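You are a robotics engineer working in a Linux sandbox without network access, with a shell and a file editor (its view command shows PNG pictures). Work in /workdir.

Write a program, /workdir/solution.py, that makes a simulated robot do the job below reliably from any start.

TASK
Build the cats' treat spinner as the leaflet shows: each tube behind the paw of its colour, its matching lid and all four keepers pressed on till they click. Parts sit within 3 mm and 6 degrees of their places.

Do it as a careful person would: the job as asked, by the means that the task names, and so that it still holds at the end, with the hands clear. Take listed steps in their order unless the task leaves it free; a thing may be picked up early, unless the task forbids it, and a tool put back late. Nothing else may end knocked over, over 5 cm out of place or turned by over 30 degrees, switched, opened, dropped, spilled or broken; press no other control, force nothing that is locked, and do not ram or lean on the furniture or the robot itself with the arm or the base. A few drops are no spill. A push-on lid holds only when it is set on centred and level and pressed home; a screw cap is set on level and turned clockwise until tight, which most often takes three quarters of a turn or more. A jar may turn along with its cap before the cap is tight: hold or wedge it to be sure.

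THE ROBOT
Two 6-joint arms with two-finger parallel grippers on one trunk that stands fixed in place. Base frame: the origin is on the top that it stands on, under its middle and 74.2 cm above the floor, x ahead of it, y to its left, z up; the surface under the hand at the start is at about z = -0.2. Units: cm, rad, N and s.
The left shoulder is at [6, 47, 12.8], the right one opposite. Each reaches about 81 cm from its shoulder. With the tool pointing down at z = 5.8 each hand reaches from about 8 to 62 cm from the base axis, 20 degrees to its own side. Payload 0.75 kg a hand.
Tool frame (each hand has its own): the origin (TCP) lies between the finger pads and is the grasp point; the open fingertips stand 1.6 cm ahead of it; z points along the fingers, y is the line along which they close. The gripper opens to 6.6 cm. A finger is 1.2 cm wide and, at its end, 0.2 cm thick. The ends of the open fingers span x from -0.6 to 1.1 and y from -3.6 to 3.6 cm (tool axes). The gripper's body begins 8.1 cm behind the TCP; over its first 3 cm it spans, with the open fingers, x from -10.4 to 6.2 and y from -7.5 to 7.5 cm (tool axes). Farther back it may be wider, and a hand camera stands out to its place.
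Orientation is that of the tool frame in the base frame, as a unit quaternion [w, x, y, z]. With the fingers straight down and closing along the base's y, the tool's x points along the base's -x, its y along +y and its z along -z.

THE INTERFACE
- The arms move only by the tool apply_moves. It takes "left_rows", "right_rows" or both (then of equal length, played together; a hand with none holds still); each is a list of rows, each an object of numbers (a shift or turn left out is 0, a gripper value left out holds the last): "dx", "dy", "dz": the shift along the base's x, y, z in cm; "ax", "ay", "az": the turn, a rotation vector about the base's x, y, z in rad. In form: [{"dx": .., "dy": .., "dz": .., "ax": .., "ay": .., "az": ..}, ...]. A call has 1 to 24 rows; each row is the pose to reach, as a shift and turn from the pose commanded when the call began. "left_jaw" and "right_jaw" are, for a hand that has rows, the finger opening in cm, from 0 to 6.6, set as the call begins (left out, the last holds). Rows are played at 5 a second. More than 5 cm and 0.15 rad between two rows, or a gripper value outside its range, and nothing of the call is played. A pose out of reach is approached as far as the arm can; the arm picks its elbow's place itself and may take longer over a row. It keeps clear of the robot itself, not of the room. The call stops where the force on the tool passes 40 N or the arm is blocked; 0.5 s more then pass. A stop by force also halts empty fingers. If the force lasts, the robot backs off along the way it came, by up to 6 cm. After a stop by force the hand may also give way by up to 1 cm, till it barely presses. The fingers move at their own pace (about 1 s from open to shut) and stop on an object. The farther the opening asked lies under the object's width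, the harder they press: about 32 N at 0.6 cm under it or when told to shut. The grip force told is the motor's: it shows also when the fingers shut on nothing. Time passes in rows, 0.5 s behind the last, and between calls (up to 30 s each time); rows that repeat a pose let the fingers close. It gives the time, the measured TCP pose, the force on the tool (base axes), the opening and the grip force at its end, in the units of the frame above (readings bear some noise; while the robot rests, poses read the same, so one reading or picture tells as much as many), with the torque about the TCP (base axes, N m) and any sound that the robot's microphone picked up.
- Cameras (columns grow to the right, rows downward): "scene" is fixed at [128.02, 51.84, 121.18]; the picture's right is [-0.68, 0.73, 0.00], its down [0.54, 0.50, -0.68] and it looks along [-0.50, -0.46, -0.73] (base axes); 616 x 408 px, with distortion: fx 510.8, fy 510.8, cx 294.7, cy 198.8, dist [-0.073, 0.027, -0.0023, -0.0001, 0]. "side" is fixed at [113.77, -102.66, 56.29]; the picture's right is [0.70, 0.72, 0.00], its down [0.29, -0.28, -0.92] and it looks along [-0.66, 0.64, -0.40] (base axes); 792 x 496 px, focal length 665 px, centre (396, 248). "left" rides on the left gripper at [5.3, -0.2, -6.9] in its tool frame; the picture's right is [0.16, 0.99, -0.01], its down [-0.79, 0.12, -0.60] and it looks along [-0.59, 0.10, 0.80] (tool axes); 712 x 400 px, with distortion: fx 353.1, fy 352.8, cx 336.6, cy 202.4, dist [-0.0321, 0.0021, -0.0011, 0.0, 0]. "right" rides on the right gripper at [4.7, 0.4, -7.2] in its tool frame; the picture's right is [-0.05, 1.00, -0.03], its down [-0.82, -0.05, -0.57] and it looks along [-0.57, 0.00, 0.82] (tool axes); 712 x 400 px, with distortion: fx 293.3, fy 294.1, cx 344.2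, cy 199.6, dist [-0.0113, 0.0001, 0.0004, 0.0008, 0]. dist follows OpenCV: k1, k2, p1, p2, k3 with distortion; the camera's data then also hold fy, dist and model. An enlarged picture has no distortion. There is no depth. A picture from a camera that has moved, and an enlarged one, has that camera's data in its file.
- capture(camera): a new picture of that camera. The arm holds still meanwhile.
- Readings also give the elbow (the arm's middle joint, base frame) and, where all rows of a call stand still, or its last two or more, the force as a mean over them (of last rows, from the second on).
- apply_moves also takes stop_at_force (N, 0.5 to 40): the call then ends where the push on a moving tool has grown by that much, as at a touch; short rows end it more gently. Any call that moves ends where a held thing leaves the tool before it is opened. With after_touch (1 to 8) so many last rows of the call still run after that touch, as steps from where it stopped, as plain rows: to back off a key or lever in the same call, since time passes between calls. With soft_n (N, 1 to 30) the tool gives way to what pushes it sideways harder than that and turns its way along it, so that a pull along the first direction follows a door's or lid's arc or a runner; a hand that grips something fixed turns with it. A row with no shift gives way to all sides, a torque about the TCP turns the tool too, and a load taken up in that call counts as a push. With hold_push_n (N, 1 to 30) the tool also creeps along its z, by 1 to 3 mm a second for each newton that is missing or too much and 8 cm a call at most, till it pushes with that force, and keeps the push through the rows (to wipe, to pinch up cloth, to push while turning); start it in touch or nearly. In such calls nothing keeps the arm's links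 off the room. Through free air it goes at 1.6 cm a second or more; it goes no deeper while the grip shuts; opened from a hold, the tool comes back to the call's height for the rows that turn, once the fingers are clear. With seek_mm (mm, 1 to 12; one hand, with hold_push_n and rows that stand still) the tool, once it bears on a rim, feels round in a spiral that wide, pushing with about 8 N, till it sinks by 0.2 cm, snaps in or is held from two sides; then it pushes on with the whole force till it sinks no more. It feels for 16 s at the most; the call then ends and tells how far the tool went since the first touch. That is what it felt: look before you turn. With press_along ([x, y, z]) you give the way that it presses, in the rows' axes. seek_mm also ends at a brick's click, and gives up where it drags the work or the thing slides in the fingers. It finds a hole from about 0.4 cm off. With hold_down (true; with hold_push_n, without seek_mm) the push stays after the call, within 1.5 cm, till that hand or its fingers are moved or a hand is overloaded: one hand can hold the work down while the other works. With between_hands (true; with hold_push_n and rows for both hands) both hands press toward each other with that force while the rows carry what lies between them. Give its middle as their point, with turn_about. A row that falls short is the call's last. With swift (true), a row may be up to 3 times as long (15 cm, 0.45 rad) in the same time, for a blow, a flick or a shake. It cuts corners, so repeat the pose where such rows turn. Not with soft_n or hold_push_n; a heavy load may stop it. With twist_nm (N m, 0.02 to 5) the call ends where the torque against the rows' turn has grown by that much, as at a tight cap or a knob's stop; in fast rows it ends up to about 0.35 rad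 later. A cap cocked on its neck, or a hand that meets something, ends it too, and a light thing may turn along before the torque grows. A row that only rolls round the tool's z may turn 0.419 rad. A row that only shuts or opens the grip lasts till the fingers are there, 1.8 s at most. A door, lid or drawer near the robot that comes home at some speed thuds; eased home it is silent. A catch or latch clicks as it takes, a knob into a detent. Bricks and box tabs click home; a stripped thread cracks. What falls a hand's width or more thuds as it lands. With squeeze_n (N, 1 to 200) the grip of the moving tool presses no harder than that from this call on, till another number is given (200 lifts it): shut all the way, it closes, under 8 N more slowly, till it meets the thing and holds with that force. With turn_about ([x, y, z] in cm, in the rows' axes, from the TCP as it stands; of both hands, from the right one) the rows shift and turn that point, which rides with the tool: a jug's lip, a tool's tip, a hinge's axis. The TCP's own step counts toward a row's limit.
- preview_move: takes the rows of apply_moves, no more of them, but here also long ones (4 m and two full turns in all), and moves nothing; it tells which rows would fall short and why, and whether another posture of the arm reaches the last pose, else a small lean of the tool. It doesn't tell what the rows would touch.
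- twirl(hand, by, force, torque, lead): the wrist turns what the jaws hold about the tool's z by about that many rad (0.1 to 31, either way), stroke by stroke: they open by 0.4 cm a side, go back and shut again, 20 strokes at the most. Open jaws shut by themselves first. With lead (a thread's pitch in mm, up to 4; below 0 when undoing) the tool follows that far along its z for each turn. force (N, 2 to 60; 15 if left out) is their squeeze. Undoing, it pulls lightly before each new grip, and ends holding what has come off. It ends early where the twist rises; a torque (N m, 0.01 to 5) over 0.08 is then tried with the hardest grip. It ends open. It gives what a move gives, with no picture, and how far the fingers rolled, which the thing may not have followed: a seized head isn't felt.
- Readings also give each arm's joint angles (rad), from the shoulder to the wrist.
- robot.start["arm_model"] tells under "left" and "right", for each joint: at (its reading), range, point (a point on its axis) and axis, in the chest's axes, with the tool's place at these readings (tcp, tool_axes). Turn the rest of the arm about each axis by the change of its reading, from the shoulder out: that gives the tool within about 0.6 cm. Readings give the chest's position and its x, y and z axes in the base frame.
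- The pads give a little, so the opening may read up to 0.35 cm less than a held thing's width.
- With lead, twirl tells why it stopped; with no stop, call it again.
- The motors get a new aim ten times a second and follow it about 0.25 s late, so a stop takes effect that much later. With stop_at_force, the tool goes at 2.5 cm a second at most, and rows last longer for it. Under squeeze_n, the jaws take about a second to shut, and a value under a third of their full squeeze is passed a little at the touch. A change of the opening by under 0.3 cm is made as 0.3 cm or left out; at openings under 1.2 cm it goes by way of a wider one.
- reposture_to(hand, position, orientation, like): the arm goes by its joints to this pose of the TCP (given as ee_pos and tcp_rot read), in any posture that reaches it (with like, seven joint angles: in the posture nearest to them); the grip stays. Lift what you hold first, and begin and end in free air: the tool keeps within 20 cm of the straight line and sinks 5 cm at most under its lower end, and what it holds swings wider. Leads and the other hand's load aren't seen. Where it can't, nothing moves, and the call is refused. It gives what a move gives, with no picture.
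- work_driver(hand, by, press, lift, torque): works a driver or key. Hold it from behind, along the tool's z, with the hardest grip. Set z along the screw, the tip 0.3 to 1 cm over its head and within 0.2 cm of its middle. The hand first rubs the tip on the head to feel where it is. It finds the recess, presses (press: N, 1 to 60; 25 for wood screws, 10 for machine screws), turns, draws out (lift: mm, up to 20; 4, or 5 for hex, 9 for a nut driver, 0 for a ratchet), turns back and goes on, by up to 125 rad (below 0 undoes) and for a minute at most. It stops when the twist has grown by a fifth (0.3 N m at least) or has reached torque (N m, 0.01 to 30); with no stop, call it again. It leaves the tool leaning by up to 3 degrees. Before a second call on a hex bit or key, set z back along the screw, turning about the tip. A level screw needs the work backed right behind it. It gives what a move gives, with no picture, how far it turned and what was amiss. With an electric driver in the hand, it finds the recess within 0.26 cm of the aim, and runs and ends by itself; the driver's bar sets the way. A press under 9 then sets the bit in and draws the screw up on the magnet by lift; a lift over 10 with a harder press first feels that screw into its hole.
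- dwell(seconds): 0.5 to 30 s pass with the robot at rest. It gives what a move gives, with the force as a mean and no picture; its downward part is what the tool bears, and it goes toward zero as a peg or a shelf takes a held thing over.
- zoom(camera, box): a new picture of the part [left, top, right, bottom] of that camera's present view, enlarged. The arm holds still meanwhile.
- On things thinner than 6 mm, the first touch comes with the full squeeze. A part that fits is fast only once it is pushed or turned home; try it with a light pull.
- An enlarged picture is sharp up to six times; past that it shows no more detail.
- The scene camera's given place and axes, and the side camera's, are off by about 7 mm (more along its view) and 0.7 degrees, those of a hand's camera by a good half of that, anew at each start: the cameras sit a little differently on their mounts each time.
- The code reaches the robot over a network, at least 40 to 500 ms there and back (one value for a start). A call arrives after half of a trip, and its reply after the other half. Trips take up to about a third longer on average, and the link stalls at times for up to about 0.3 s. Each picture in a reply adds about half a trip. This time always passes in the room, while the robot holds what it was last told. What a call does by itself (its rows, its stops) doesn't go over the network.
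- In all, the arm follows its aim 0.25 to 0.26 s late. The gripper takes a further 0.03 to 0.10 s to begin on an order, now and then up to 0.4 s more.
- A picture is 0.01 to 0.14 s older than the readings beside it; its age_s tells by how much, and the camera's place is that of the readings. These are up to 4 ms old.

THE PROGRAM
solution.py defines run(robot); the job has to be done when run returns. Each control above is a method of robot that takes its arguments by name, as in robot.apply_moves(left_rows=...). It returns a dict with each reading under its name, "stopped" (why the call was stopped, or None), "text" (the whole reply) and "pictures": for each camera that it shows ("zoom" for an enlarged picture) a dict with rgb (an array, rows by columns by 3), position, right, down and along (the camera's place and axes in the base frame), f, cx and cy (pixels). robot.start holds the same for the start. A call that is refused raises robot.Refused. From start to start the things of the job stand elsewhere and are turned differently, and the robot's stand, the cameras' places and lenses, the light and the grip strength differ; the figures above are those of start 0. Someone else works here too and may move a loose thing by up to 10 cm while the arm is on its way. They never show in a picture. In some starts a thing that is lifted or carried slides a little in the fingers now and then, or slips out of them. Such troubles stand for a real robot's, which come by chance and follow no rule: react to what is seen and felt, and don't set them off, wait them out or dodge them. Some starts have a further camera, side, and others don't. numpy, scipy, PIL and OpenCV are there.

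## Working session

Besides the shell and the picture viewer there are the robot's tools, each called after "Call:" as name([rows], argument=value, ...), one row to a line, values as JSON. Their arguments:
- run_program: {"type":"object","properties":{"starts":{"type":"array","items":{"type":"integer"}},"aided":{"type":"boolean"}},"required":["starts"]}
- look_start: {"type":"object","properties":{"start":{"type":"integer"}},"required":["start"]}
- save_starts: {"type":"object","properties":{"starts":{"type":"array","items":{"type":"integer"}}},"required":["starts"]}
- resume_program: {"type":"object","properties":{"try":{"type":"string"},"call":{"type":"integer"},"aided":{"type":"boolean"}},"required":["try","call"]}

Start 0 reads:
t: 0.0
left_ee_pos: [34.01, 9.12, 21.25]
left_tcp_rot: [-0.008, 0.003, 1.0, 0.01]
left_force: [0.5, -1.1, 0.7]
left_wrist_torque: [0.0, -0.01, -0.04]
left_grip_width: 6.59
left_grasp_force: 0.0
left_joint angles: [0.934, 0.428, 0.0, 1.025, 0.0, 1.716, 0.927]
left_elbow: [16.6, 32.7, 37.6]
right_ee_pos: [28.34, -75.8, 25.59]
right_tcp_rot: [-0.009, 0.003, 1.0, 0.01]
right_force: [0.2, -0.6, -0.1]
right_wrist_torque: [-0.01, -0.02, 0.0]
right_grip_width: 6.59
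right_grasp_force: 0.1
right_joint angles: [-0.909, 0.038, 0.0, 1.431, -0.002, 1.698, -0.906]
right_elbow: [10.41, -52.6, 42.5]
chest position: [-0.01, 0.0, 12.81]
chest axes: [[1.0, 0.0, 0.0], [0.0, 1.0, 0.0], [0.0, 0.0, 1.0]]
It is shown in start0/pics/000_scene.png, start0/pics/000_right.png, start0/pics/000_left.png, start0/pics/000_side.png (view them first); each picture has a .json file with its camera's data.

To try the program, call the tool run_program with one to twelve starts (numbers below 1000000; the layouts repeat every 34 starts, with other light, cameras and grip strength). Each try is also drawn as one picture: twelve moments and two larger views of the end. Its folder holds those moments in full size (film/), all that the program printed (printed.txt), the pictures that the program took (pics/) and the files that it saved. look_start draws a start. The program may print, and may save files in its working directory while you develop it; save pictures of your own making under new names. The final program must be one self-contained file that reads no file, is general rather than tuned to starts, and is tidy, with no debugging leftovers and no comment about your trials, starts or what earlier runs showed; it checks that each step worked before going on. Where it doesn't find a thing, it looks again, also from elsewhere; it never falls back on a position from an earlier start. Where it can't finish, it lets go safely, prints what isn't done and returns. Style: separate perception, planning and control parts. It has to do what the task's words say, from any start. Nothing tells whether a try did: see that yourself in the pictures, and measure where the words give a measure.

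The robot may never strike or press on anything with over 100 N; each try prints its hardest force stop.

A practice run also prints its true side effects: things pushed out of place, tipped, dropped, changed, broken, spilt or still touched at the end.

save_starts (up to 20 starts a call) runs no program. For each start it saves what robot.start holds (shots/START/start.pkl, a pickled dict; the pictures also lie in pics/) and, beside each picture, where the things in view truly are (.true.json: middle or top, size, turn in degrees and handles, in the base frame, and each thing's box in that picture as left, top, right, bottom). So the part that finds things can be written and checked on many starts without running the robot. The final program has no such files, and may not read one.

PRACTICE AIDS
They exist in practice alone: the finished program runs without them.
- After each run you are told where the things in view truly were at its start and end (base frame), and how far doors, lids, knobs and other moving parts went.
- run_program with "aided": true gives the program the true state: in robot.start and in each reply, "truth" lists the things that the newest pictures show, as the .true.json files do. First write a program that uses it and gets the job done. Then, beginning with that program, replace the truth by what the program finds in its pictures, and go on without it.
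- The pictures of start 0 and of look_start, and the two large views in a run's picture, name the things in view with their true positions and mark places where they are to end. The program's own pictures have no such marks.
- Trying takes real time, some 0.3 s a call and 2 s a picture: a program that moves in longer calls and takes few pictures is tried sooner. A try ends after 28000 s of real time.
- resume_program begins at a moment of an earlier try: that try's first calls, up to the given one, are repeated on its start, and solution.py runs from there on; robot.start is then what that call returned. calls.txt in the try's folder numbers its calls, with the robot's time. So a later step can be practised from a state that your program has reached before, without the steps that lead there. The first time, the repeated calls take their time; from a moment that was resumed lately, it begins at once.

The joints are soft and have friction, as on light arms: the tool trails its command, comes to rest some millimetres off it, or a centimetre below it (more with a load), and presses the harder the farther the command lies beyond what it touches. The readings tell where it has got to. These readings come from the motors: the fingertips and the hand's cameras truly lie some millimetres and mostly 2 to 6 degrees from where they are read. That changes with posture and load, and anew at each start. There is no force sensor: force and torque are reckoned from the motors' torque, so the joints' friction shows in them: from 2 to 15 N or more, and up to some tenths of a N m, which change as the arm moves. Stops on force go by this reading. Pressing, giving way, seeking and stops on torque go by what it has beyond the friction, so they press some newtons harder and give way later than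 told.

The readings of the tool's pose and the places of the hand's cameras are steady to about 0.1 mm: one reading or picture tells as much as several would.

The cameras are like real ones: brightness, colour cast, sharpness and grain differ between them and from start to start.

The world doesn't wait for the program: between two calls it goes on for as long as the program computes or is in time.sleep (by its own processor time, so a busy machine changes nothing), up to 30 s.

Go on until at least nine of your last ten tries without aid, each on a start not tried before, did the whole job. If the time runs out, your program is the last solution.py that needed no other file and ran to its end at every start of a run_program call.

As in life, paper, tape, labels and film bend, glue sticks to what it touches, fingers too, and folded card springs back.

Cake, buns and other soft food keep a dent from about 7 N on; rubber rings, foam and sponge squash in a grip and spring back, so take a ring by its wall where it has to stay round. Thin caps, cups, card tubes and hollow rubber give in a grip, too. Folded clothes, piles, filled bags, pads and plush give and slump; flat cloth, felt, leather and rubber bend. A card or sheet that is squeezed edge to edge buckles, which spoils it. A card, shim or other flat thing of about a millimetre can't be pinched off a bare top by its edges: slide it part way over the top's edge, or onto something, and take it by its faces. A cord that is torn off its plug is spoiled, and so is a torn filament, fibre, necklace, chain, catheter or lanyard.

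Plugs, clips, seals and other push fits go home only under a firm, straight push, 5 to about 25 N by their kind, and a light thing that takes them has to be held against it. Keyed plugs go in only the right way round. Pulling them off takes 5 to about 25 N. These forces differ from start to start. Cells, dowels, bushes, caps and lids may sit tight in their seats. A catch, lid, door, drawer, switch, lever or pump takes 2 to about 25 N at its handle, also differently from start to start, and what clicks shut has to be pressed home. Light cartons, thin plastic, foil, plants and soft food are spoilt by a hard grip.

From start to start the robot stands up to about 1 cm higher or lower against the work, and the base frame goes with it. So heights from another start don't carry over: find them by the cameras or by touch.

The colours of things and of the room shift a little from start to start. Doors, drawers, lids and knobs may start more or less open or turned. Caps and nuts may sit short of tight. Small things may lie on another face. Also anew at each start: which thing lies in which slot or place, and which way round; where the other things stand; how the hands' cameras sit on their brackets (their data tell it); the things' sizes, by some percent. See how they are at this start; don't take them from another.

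```bash
cd /workdir; ls -laR . | head -60; nproc; free -g; python3 -V
```

```text
.:
total 16
drwxr-xr-x  4 agent agent 4096 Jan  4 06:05 .
drwxr-xr-x 22 root  root  4096 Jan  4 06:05 ..
drwxr-xr-x  2 agent agent 4096 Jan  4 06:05 pics
drwxr-xr-x  3 agent agent 4096 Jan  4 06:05 start0

./pics:
total 8
drwxr-xr-x 2 agent agent 4096 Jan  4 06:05 .
drwxr-xr-x 4 agent agent 4096 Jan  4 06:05 ..

./start0:
total 12
drwxr-xr-x 3 agent agent 4096 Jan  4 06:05 .
drwxr-xr-x 4 agent agent 4096 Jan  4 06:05 ..
drwxr-xr-x 2 agent agent 4096 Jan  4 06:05 pics

./start0/pics:
total 1884
drwxr-xr-x 2 agent agent   4096 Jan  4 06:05 .
drwxr-xr-x 3 agent agent   4096 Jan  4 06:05 ..
-rw-r--r-- 1 agent agent    267 Jan  1  1970 000_left.json
-rw-r--r-- 1 agent agent 403420 Jan  1  1970 000_left.png
-rw-r--r-- 1 agent agent    274 Jan  1  1970 000_right.json
-rw-r--r-- 1 agent agent 382185 Jan  1  1970 000_right.png
-rw-r--r-- 1 agent agent    273 Jan  1  1970 000_scene.json
-rw-r--r-- 1 agent agent 416402 Jan  1  1970 000_scene.png
-rw-r--r-- 1 agent agent    197 Jan  1  1970 000_side.json
-rw-r--r-- 1 agent agent 694635 Jan  1  1970 000_side.png
2
               total        used        free      shared  buff/cache   available
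Mem:               3           0           3           0           0           3
Swap:              0           0           0
Python 3.13.15
```

View /workdir/start0/pics/000_scene.png

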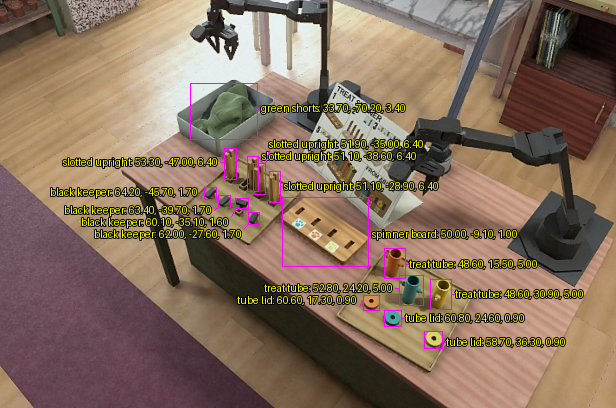

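View /workdir/start0/pics/000_right.png

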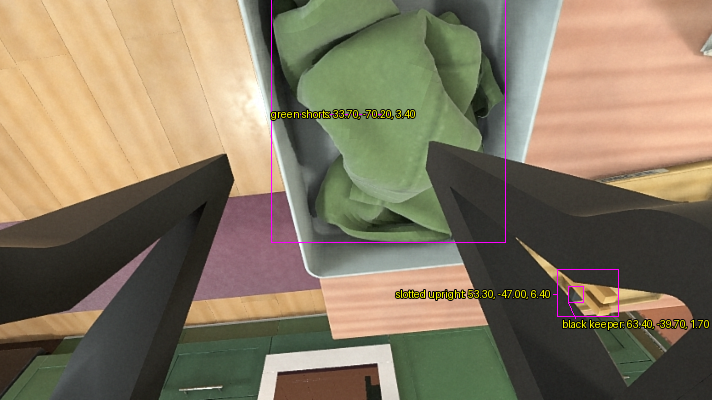

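View /workdir/start0/pics/000_left.png

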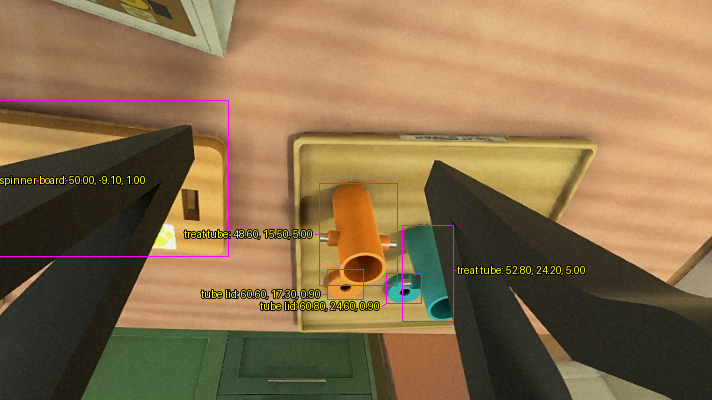

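View /workdir/start0/pics/000_side.png

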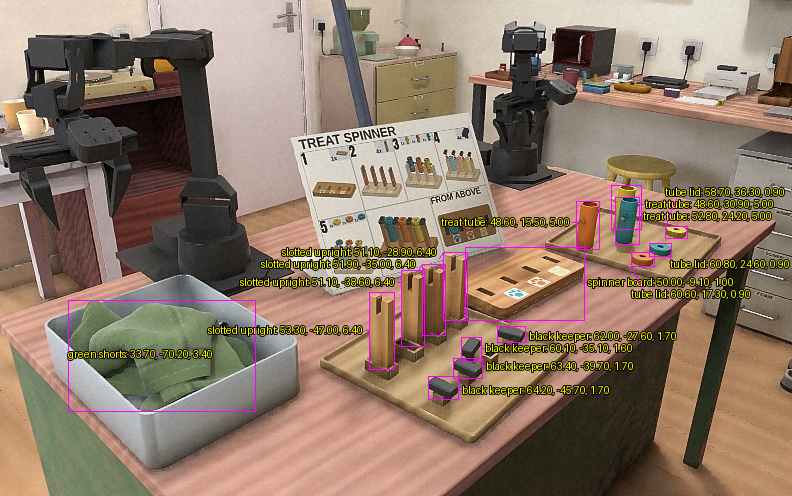

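Call:
save_starts(starts=[0,1,2,3,4,5,6,7,8,9,10,11,12,13,14,15,16,17,18,19])

```text
shots/0: start.pkl, pics/000_scene.true.json, pics/000_right.true.json, pics/000_left.true.json, pics/000_side.true.json
shots/1: start.pkl, pics/000_scene.true.json, pics/000_right.true.json, pics/000_left.true.json, pics/000_side.true.json
shots/2: start.pkl, pics/000_scene.true.json, pics/000_right.true.json, pics/000_left.true.json, pics/000_side.true.json
shots/3: start.pkl, pics/000_scene.true.json, pics/000_right.true.json, pics/000_left.true.json, pics/000_side.true.json
shots/4: start.pkl, pics/000_scene.true.json, pics/000_right.true.json, pics/000_left.true.json, pics/000_side.true.json
shots/5: start.pkl, pics/000_scene.true.json, pics/000_right.true.json, pics/000_left.true.json, pics/000_side.true.json
shots/6: start.pkl, pics/000_scene.true.json, pics/000_right.true.json, pics/000_left.true.json, pics/000_side.true.json
shots/7: start.pkl, pics/000_scene.true.json, pics/000_right.true.json, pics/000_left.true.json, pics/000_side.true.json
shots/8: start.pkl, pics/000_scene.true.json, pics/000_right.true.json, pics/000_left.true.json, pics/000_side.true.json
shots/9: start.pkl, pics/000_scene.true.json, pics/000_right.true.json, pics/000_left.true.json, pics/000_side.true.json
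shots/10: start.pkl, pics/000_scene.true.json, pics/000_right.true.json, pics/000_left.true.json, pics/000_side.true.json
shots/11: start.pkl, pics/000_scene.true.json, pics/000_right.true.json, pics/000_left.true.json, pics/000_side.true.json
shots/12: start.pkl, pics/000_scene.true.json, pics/000_right.true.json, pics/000_left.true.json, pics/000_side.true.json
shots/13: start.pkl, pics/000_scene.true.json, pics/000_right.true.json, pics/000_left.true.json, pics/000_side.true.json
shots/14: start.pkl, pics/000_scene.true.json, pics/000_right.true.json, pics/000_left.true.json, pics/000_side.true.json
shots/15: start.pkl, pics/000_scene.true.json, pics/000_right.true.json, pics/000_left.true.json, pics/000_side.true.json
shots/16: start.pkl, pics/000_scene.true.json, pics/000_right.true.json, pics/000_left.true.json, pics/000_side.true.json
shots/17: start.pkl, pics/000_scene.true.json, pics/000_right.true.json, pics/000_left.true.json, pics/000_side.true.json
shots/18: start.pkl, pics/000_scene.true.json, pics/000_right.true.json, pics/000_left.true.json, pics/000_side.true.json
shots/19: start.pkl, pics/000_scene.true.json, pics/000_right.true.json, pics/000_left.true.json, pics/000_side.true.json
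```

```bash
cd /workdir; cat start0/pics/*.json; pip list 2>/dev/null
```

```text
{"position": [28.73, 8.78, 28.3], "right": [-0.1521, 0.9879, 0.0308], "down": [0.8024, 0.1053, 0.5874], "along": [0.577, 0.114, -0.8088], "f": 353.1, "cx": 336.6, "cy": 202.4, "fy": 352.8, "dist": [-0.0321, 0.0021, -0.0011, 0.0, 0], "model": "radial", "age_s": 0.017}{"position": [23.79, -75.52, 32.88], "right": [0.0514, 0.9976, 0.0458], "down": [0.8319, -0.0682, 0.5507], "along": [0.5525, 0.0099, -0.8334], "f": 293.3, "cx": 344.2, "cy": 199.6, "fy": 294.1, "dist": [-0.0113, 0.0001, 0.0004, 0.0008, 0], "model": "radial", "age_s": 0.034}{"position": [128.02, 51.84, 121.18], "right": [-0.68, 0.7332, 0.0], "down": [0.5389, 0.4997, -0.6781], "along": [-0.4972, -0.4611, -0.7349], "f": 510.8, "cx": 294.7, "cy": 198.8, "fy": 510.8, "dist": [-0.073, 0.027, -0.0023, -0.0001, 0], "model": "radial", "age_s": 0.101}{"position": [113.77, -102.66, 56.29], "right": [0.6963, 0.7177, 0.0], "down": [0.2858, -0.2773, -0.9173], "along": [-0.6584, 0.6388, -0.3982], "f": 665.0, "cx": 396.0, "cy": 248.0, "age_s": 0.056}
```

```bash
cd /workdir; ls -R shots/0; cat shots/0/pics/000_scene.true.json; echo; python3 -c "
import pickle
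d=pickle.load(open('shots/0/start.pkl','rb'))
for k,v in d.items():
    if k=='pictures':
        for c,p in v.items(): print(c,{a:(b.shape if hasattr(b,'shape') and b.ndim==3 else b) for a,b in p.items()})
    else: print(k,':',v)
"; python3 -c "
import numpy,scipy,cv2,PIL
print(numpy.__version__,scipy.__version__,cv2.__version__,PIL.__version__)"; python3 -c "import matplotlib"; which gcc g++ cc
```

```text
shots/0:
pics
start.pkl

shots/0/pics:
000_left.json
000_left.png
000_left.true.json
000_right.json
000_right.png
000_right.true.json
000_scene.json
000_scene.png
000_scene.true.json
000_side.json
000_side.png
000_side.true.json
{"time_s": 0.0, "things": [{"name": "spinner board", "centre": [50.0, -9.1, 1.0], "size": [25.6, 12.3, 2.5], "yaw": 90.0, "tilt": 0, "foot_top_z": [-0.2, 2.3], "box": [282, 197, 368, 266]}, {"name": "slotted upright", "centre": [53.3, -47.0, 6.4], "size": [1.3, 3.4, 12.3], "yaw": -83.0, "tilt": 0, "foot_top_z": [0.3, 12.6], "box": [224, 148, 236, 179]}, {"name": "slotted upright", "centre": [51.1, -38.6, 6.4], "size": [1.3, 3.4, 12.3], "yaw": -85.0, "tilt": 0, "foot_top_z": [0.3, 12.6], "box": [247, 156, 258, 191]}, {"name": "slotted upright", "centre": [51.9, -35.0, 6.4], "size": [1.3, 3.4, 12.3], "yaw": -83.0, "tilt": 0, "foot_top_z": [0.3, 12.6], "box": [253, 163, 265, 194]}, {"name": "slotted upright", "centre": [51.1, -28.9, 6.4], "size": [1.3, 3.4, 12.3], "yaw": -83.0, "tilt": 0, "foot_top_z": [0.3, 12.6], "box": [269, 171, 280, 202]}, {"name": "treat tube", "centre": [52.8, 24.2, 5.0], "size": [6.5, 3.6, 9.5], "yaw": -78.0, "tilt": 0, "foot_top_z": [0.3, 9.8], "box": [399, 275, 423, 305]}, {"name": "treat tube", "centre": [48.6, 15.5, 5.0], "size": [6.5, 3.6, 9.5], "yaw": 90.0, "tilt": 0, "foot_top_z": [0.3, 9.8], "box": [384, 248, 405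, 278]}, {"name": "treat tube", "centre": [48.6, 30.9, 5.0], "size": [6.5, 3.6, 9.5], "yaw": 7.0, "tilt": 0, "foot_top_z": [0.3, 9.8], "box": [430, 279, 451, 309]}, {"name": "black keeper", "centre": [64.2, -45.7, 1.7], "size": [1.9, 4.0, 2.8], "yaw": 97.0, "tilt": 0, "foot_top_z": [0.4, 3.1], "box": [204, 187, 216, 199]}, {"name": "black keeper", "centre": [63.4, -39.7, 1.7], "size": [1.9, 4.0, 2.8], "yaw": 97.0, "tilt": 0, "foot_top_z": [0.4, 3.1], "box": [218, 195, 230, 207]}, {"name": "black keeper", "centre": [60.1, -35.1, 1.6], "size": [1.9, 4.0, 2.8], "yaw": -160.0, "tilt": 0, "foot_top_z": [0.3, 3.0], "box": [235, 198, 248, 208]}, {"name": "black keeper", "centre": [62.0, -27.6, 1.7], "size": [1.9, 4.0, 2.8], "yaw": -71.0, "tilt": 0, "foot_top_z": [0.4, 3.1], "box": [248, 212, 259, 224]}, {"name": "tube lid", "centre": [60.8, 24.6, 0.9], "size": [4.3, 4.3, 1.2], "yaw": 50.0, "tilt": 0, "foot_top_z": [0.3, 1.5], "box": [384, 310, 401, 326]}, {"name": "tube lid", "centre": [60.6, 17.3, 0.9], "size": [4.3, 4.3, 1.2], "yaw": -59.0, "tilt": 0, "foot_top_z": [0.3, 1.5], "box": [363, 295, 379, 310]}, {"name": "tube lid", "centre": [58.7, 36.3, 0.9], "size": [4.3, 4.3, 1.2], "yaw": -157.0, "tilt": 0, "foot_top_z": [0.3, 1.5], "box": [424, 331, 442, 348]}, {"name": "green shorts", "centre": [33.7, -70.2, 3.4], "corners": [[24.1, -64.9, 1.7], [22.1, -80.6, 1.2], [46.6, -78.6, 1.9], [48.6, -62.8, 4.5]], "top_z": 9.7, "own_corners": [[29.9, -75.2, 0.3], [40.8, -72.8, 0.3], [42.6, -75.0, 2.7], [29.8, -79.5, 0.7]], "lies_open": 0.2, "neck": [42.3, -70.7, 4.7], "box": [190, 83, 257, 139]}]}
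stopped : None
text : t: 0.0
left_ee_pos: [34.01, 9.12, 21.25]
left_tcp_rot: [-0.008, 0.003, 1.0, 0.01]
left_force: [0.5, -1.1, 0.7]
left_wrist_torque: [0.0, -0.01, -0.04]
left_grip_width: 6.59
left_grasp_force: 0.0
left_joint angles: [0.934, 0.428, 0.0, 1.025, 0.0, 1.716, 0.927]
left_elbow: [16.6, 32.7, 37.6]
right_ee_pos: [28.34, -75.8, 25.59]
right_tcp_rot: [-0.009, 0.003, 1.0, 0.01]
right_force: [0.2, -0.6, -0.1]
right_wrist_torque: [-0.01, -0.02, 0.0]
right_grip_width: 6.59
right_grasp_force: 0.1
right_joint angles: [-0.909, 0.038, 0.0, 1.431, -0.002, 1.698, -0.906]
right_elbow: [10.41, -52.6, 42.5]
chest position: [-0.01, 0.0, 12.81]
chest axes: [[1.0, 0.0, 0.0], [0.0, 1.0, 0.0], [0.0, 0.0, 1.0]]
t : 0.0
left_ee_pos : [34.01, 9.12, 21.25]
left_tcp_rot : [-0.008, 0.003, 1.0, 0.01]
left_force : [0.5, -1.1, 0.7]
left_wrist_torque : [0.0, -0.01, -0.04]
left_grip_width : 6.59
left_grasp_force : 0.0
left_joint angles : [0.934, 0.428, 0.0, 1.025, 0.0, 1.716, 0.927]
left_elbow : [16.6, 32.7, 37.6]
right_ee_pos : [28.34, -75.8, 25.59]
right_tcp_rot : [-0.009, 0.003, 1.0, 0.01]
right_force : [0.2, -0.6, -0.1]
right_wrist_torque : [-0.01, -0.02, 0.0]
right_grip_width : 6.59
right_grasp_force : 0.1
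right_joint angles : [-0.909, 0.038, 0.0, 1.431, -0.002, 1.698, -0.906]
right_elbow : [10.41, -52.6, 42.5]
chest position : [-0.01, 0.0, 12.81]
chest axes : [[1.0, 0.0, 0.0], [0.0, 1.0, 0.0], [0.0, 0.0, 1.0]]
scene {'position': array([128.02,  51.84, 121.18]), 'right': array([-0.68  ,  0.7332,  0.    ]), 'down': array([ 0.5389,  0.4997, -0.6781]), 'along': array([-0.4972, -0.4611, -0.7349]), 'f': 510.8, 'cx': 294.7, 'cy': 198.8, 'fy': 510.8, 'dist': array([-0.073 ,  0.027 , -0.0023, -0.0001,  0.    ]), 'model': 'radial', 'age_s': 0.101, 'rgb': (408, 616, 3)}
right {'position': array([ 23.79, -75.52,  32.88]), 'right': array([0.0514, 0.9976, 0.0458]), 'down': array([ 0.8319, -0.0682,  0.5507]), 'along': array([ 0.5525,  0.0099, -0.8334]), 'f': 293.3, 'cx': 344.2, 'cy': 199.6, 'fy': 294.1, 'dist': array([-0.0113,  0.0001,  0.0004,  0.0008,  0.    ]), 'model': 'radial', 'age_s': 0.034, 'rgb': (400, 712, 3)}
left {'position': array([28.73,  8.78, 28.3 ]), 'right': array([-0.1521,  0.9879,  0.0308]), 'down': array([0.8024, 0.1053, 0.5874]), 'along': array([ 0.577 ,  0.114 , -0.8088]), 'f': 353.1, 'cx': 336.6, 'cy': 202.4, 'fy': 352.8, 'dist': array([-0.0321,  0.0021, -0.0011,  0.    ,  0.    ]), 'model': 'radial', 'age_s': 0.017, 'rgb': (400, 712, 3)}
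side {'position': array([ 113.77, -102.66,   56.29]), 'right': array([0.6963, 0.7177, 0.    ]), 'down': array([ 0.2858, -0.2773, -0.9173]), 'along': array([-0.6584,  0.6388, -0.3982]), 'f': 665.0, 'cx': 396.0, 'cy': 248.0, 'age_s': 0.056, 'rgb': (496, 792, 3)}
arm_model : {'left': {'at': [0.93393, 0.42708, 0.0, 1.02433, 0.0007, 1.71618, 0.92729], 'range': [[-3.05433, 3.05433], [-1.81514, 1.22173], [0.0, 0.0], [0.03491, 3.10669], [-3.05433, 3.05433], [-1.8326, 2.19911], [-3.05433, 3.05433]], 'point': [[6.0, 47.0, -4.8], [6.0, 47.0, 0.0], [6.0, 47.0, 0.0], [16.61, 32.65, 24.84], [28.42, 16.69, 27.22], [34.33, 8.71, 28.41], [34.16, 8.92, 17.94]], 'axis': [[0.0, 0.0, -1.0], [0.804, 0.5947, 0.0], [0.0, 0.0, 0.0], [0.804, 0.5947, 0.0], [-0.5905, 0.7982, -0.1191], [0.804, 0.5946, -0.0007], [0.0161, -0.0205, 0.9997]], 'slides': [False, False, False, False, False, False, False], 'tcp': [34.01, 9.12, 8.45], 'tool_axes': [[-0.9999, 0.0059, 0.0154], [0.0062, 0.9998, 0.0205], [-0.0153, 0.0205, -0.9997]]}, 'right': {'at': [-0.91001, 0.0391, 0.0, 1.43169, -0.00227, 1.69733, -0.906], 'range': [[-3.05433, 3.05433], [-1.81514, 1.22173], [0.0, 0.0], [0.03491, 3.10669], [-3.05433, 3.05433], [-1.8326, 2.19911], [-3.05433, 3.05433]], 'point': [[6.0, -47.0, -4.8], [6.0, -47.0, 0.0], [6.0, -47.0, 0.0], [10.37, -52.62, 29.75], [22.59, -68.34, 31.74], [28.69, -76.19, 32.74], [28.5, -75.99, 22.27]], 'axis': [[0.0, 0.0, 1.0], [0.7895, 0.6137, 0.0], [0.0, 0.0, 0.0], [0.7895, 0.6137, 0.0], [0.6107, -0.7856, 0.0998], [0.7897, 0.6136, -0.0023], [-0.0182, 0.0196, -0.9996]], 'slides': [False, False, False, False, False, False, False], 'tcp': [28.34, -75.8, 12.77], 'tool_axes': [[-0.9998, 0.0049, 0.0175], [0.0053, 0.9998, 0.0195], [-0.0174, 0.0196, -0.9997]]}}
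2.3.5 1.16.1 4.12.0 12.3.0Traceback (most recent call last):
  File "<string>", line 1, in <module>
    import matplotlib
ModuleNotFoundError: No module named 'matplotlib'
which: no gcc in (/usr/local/sbin:/usr/local/bin:/usr/sbin:/usr/bin:/sbin:/bin)
which: no g++ in (/usr/local/sbin:/usr/local/bin:/usr/sbin:/usr/bin:/sbin:/bin)
which: no cc in (/usr/local/sbin:/usr/local/bin:/usr/sbin:/usr/bin:/sbin:/bin)
```

Call:
save_starts(starts=[20,21,22,23,24,25,26,27,28,29,30,31,32,33])

```text
shots/20: start.pkl, pics/000_scene.true.json, pics/000_right.true.json, pics/000_left.true.json, pics/000_side.true.json
shots/21: start.pkl, pics/000_scene.true.json, pics/000_right.true.json, pics/000_left.true.json, pics/000_side.true.json
shots/22: start.pkl, pics/000_scene.true.json, pics/000_right.true.json, pics/000_left.true.json, pics/000_side.true.json
shots/23: start.pkl, pics/000_scene.true.json, pics/000_right.true.json, pics/000_left.true.json, pics/000_side.true.json
shots/24: start.pkl, pics/000_scene.true.json, pics/000_right.true.json, pics/000_left.true.json, pics/000_side.true.json
shots/25: start.pkl, pics/000_scene.true.json, pics/000_right.true.json, pics/000_left.true.json, pics/000_side.true.json
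shots/26: start.pkl, pics/000_scene.true.json, pics/000_right.true.json, pics/000_left.true.json, pics/000_side.true.json
shots/27: start.pkl, pics/000_scene.true.json, pics/000_right.true.json, pics/000_left.true.json, pics/000_side.true.json
shots/28: start.pkl, pics/000_scene.true.json, pics/000_right.true.json, pics/000_left.true.json, pics/000_side.true.json
shots/29: start.pkl, pics/000_scene.true.json, pics/000_right.true.json, pics/000_left.true.json, pics/000_side.true.json
shots/30: start.pkl, pics/000_scene.true.json, pics/000_right.true.json, pics/000_left.true.json, pics/000_side.true.json
shots/31: start.pkl, pics/000_scene.true.json, pics/000_right.true.json, pics/000_left.true.json, pics/000_side.true.json
shots/32: start.pkl, pics/000_scene.true.json, pics/000_right.true.json, pics/000_left.true.json, pics/000_side.true.json
shots/33: start.pkl, pics/000_scene.true.json, pics/000_right.true.json, pics/000_left.true.json, pics/000_side.true.json
```

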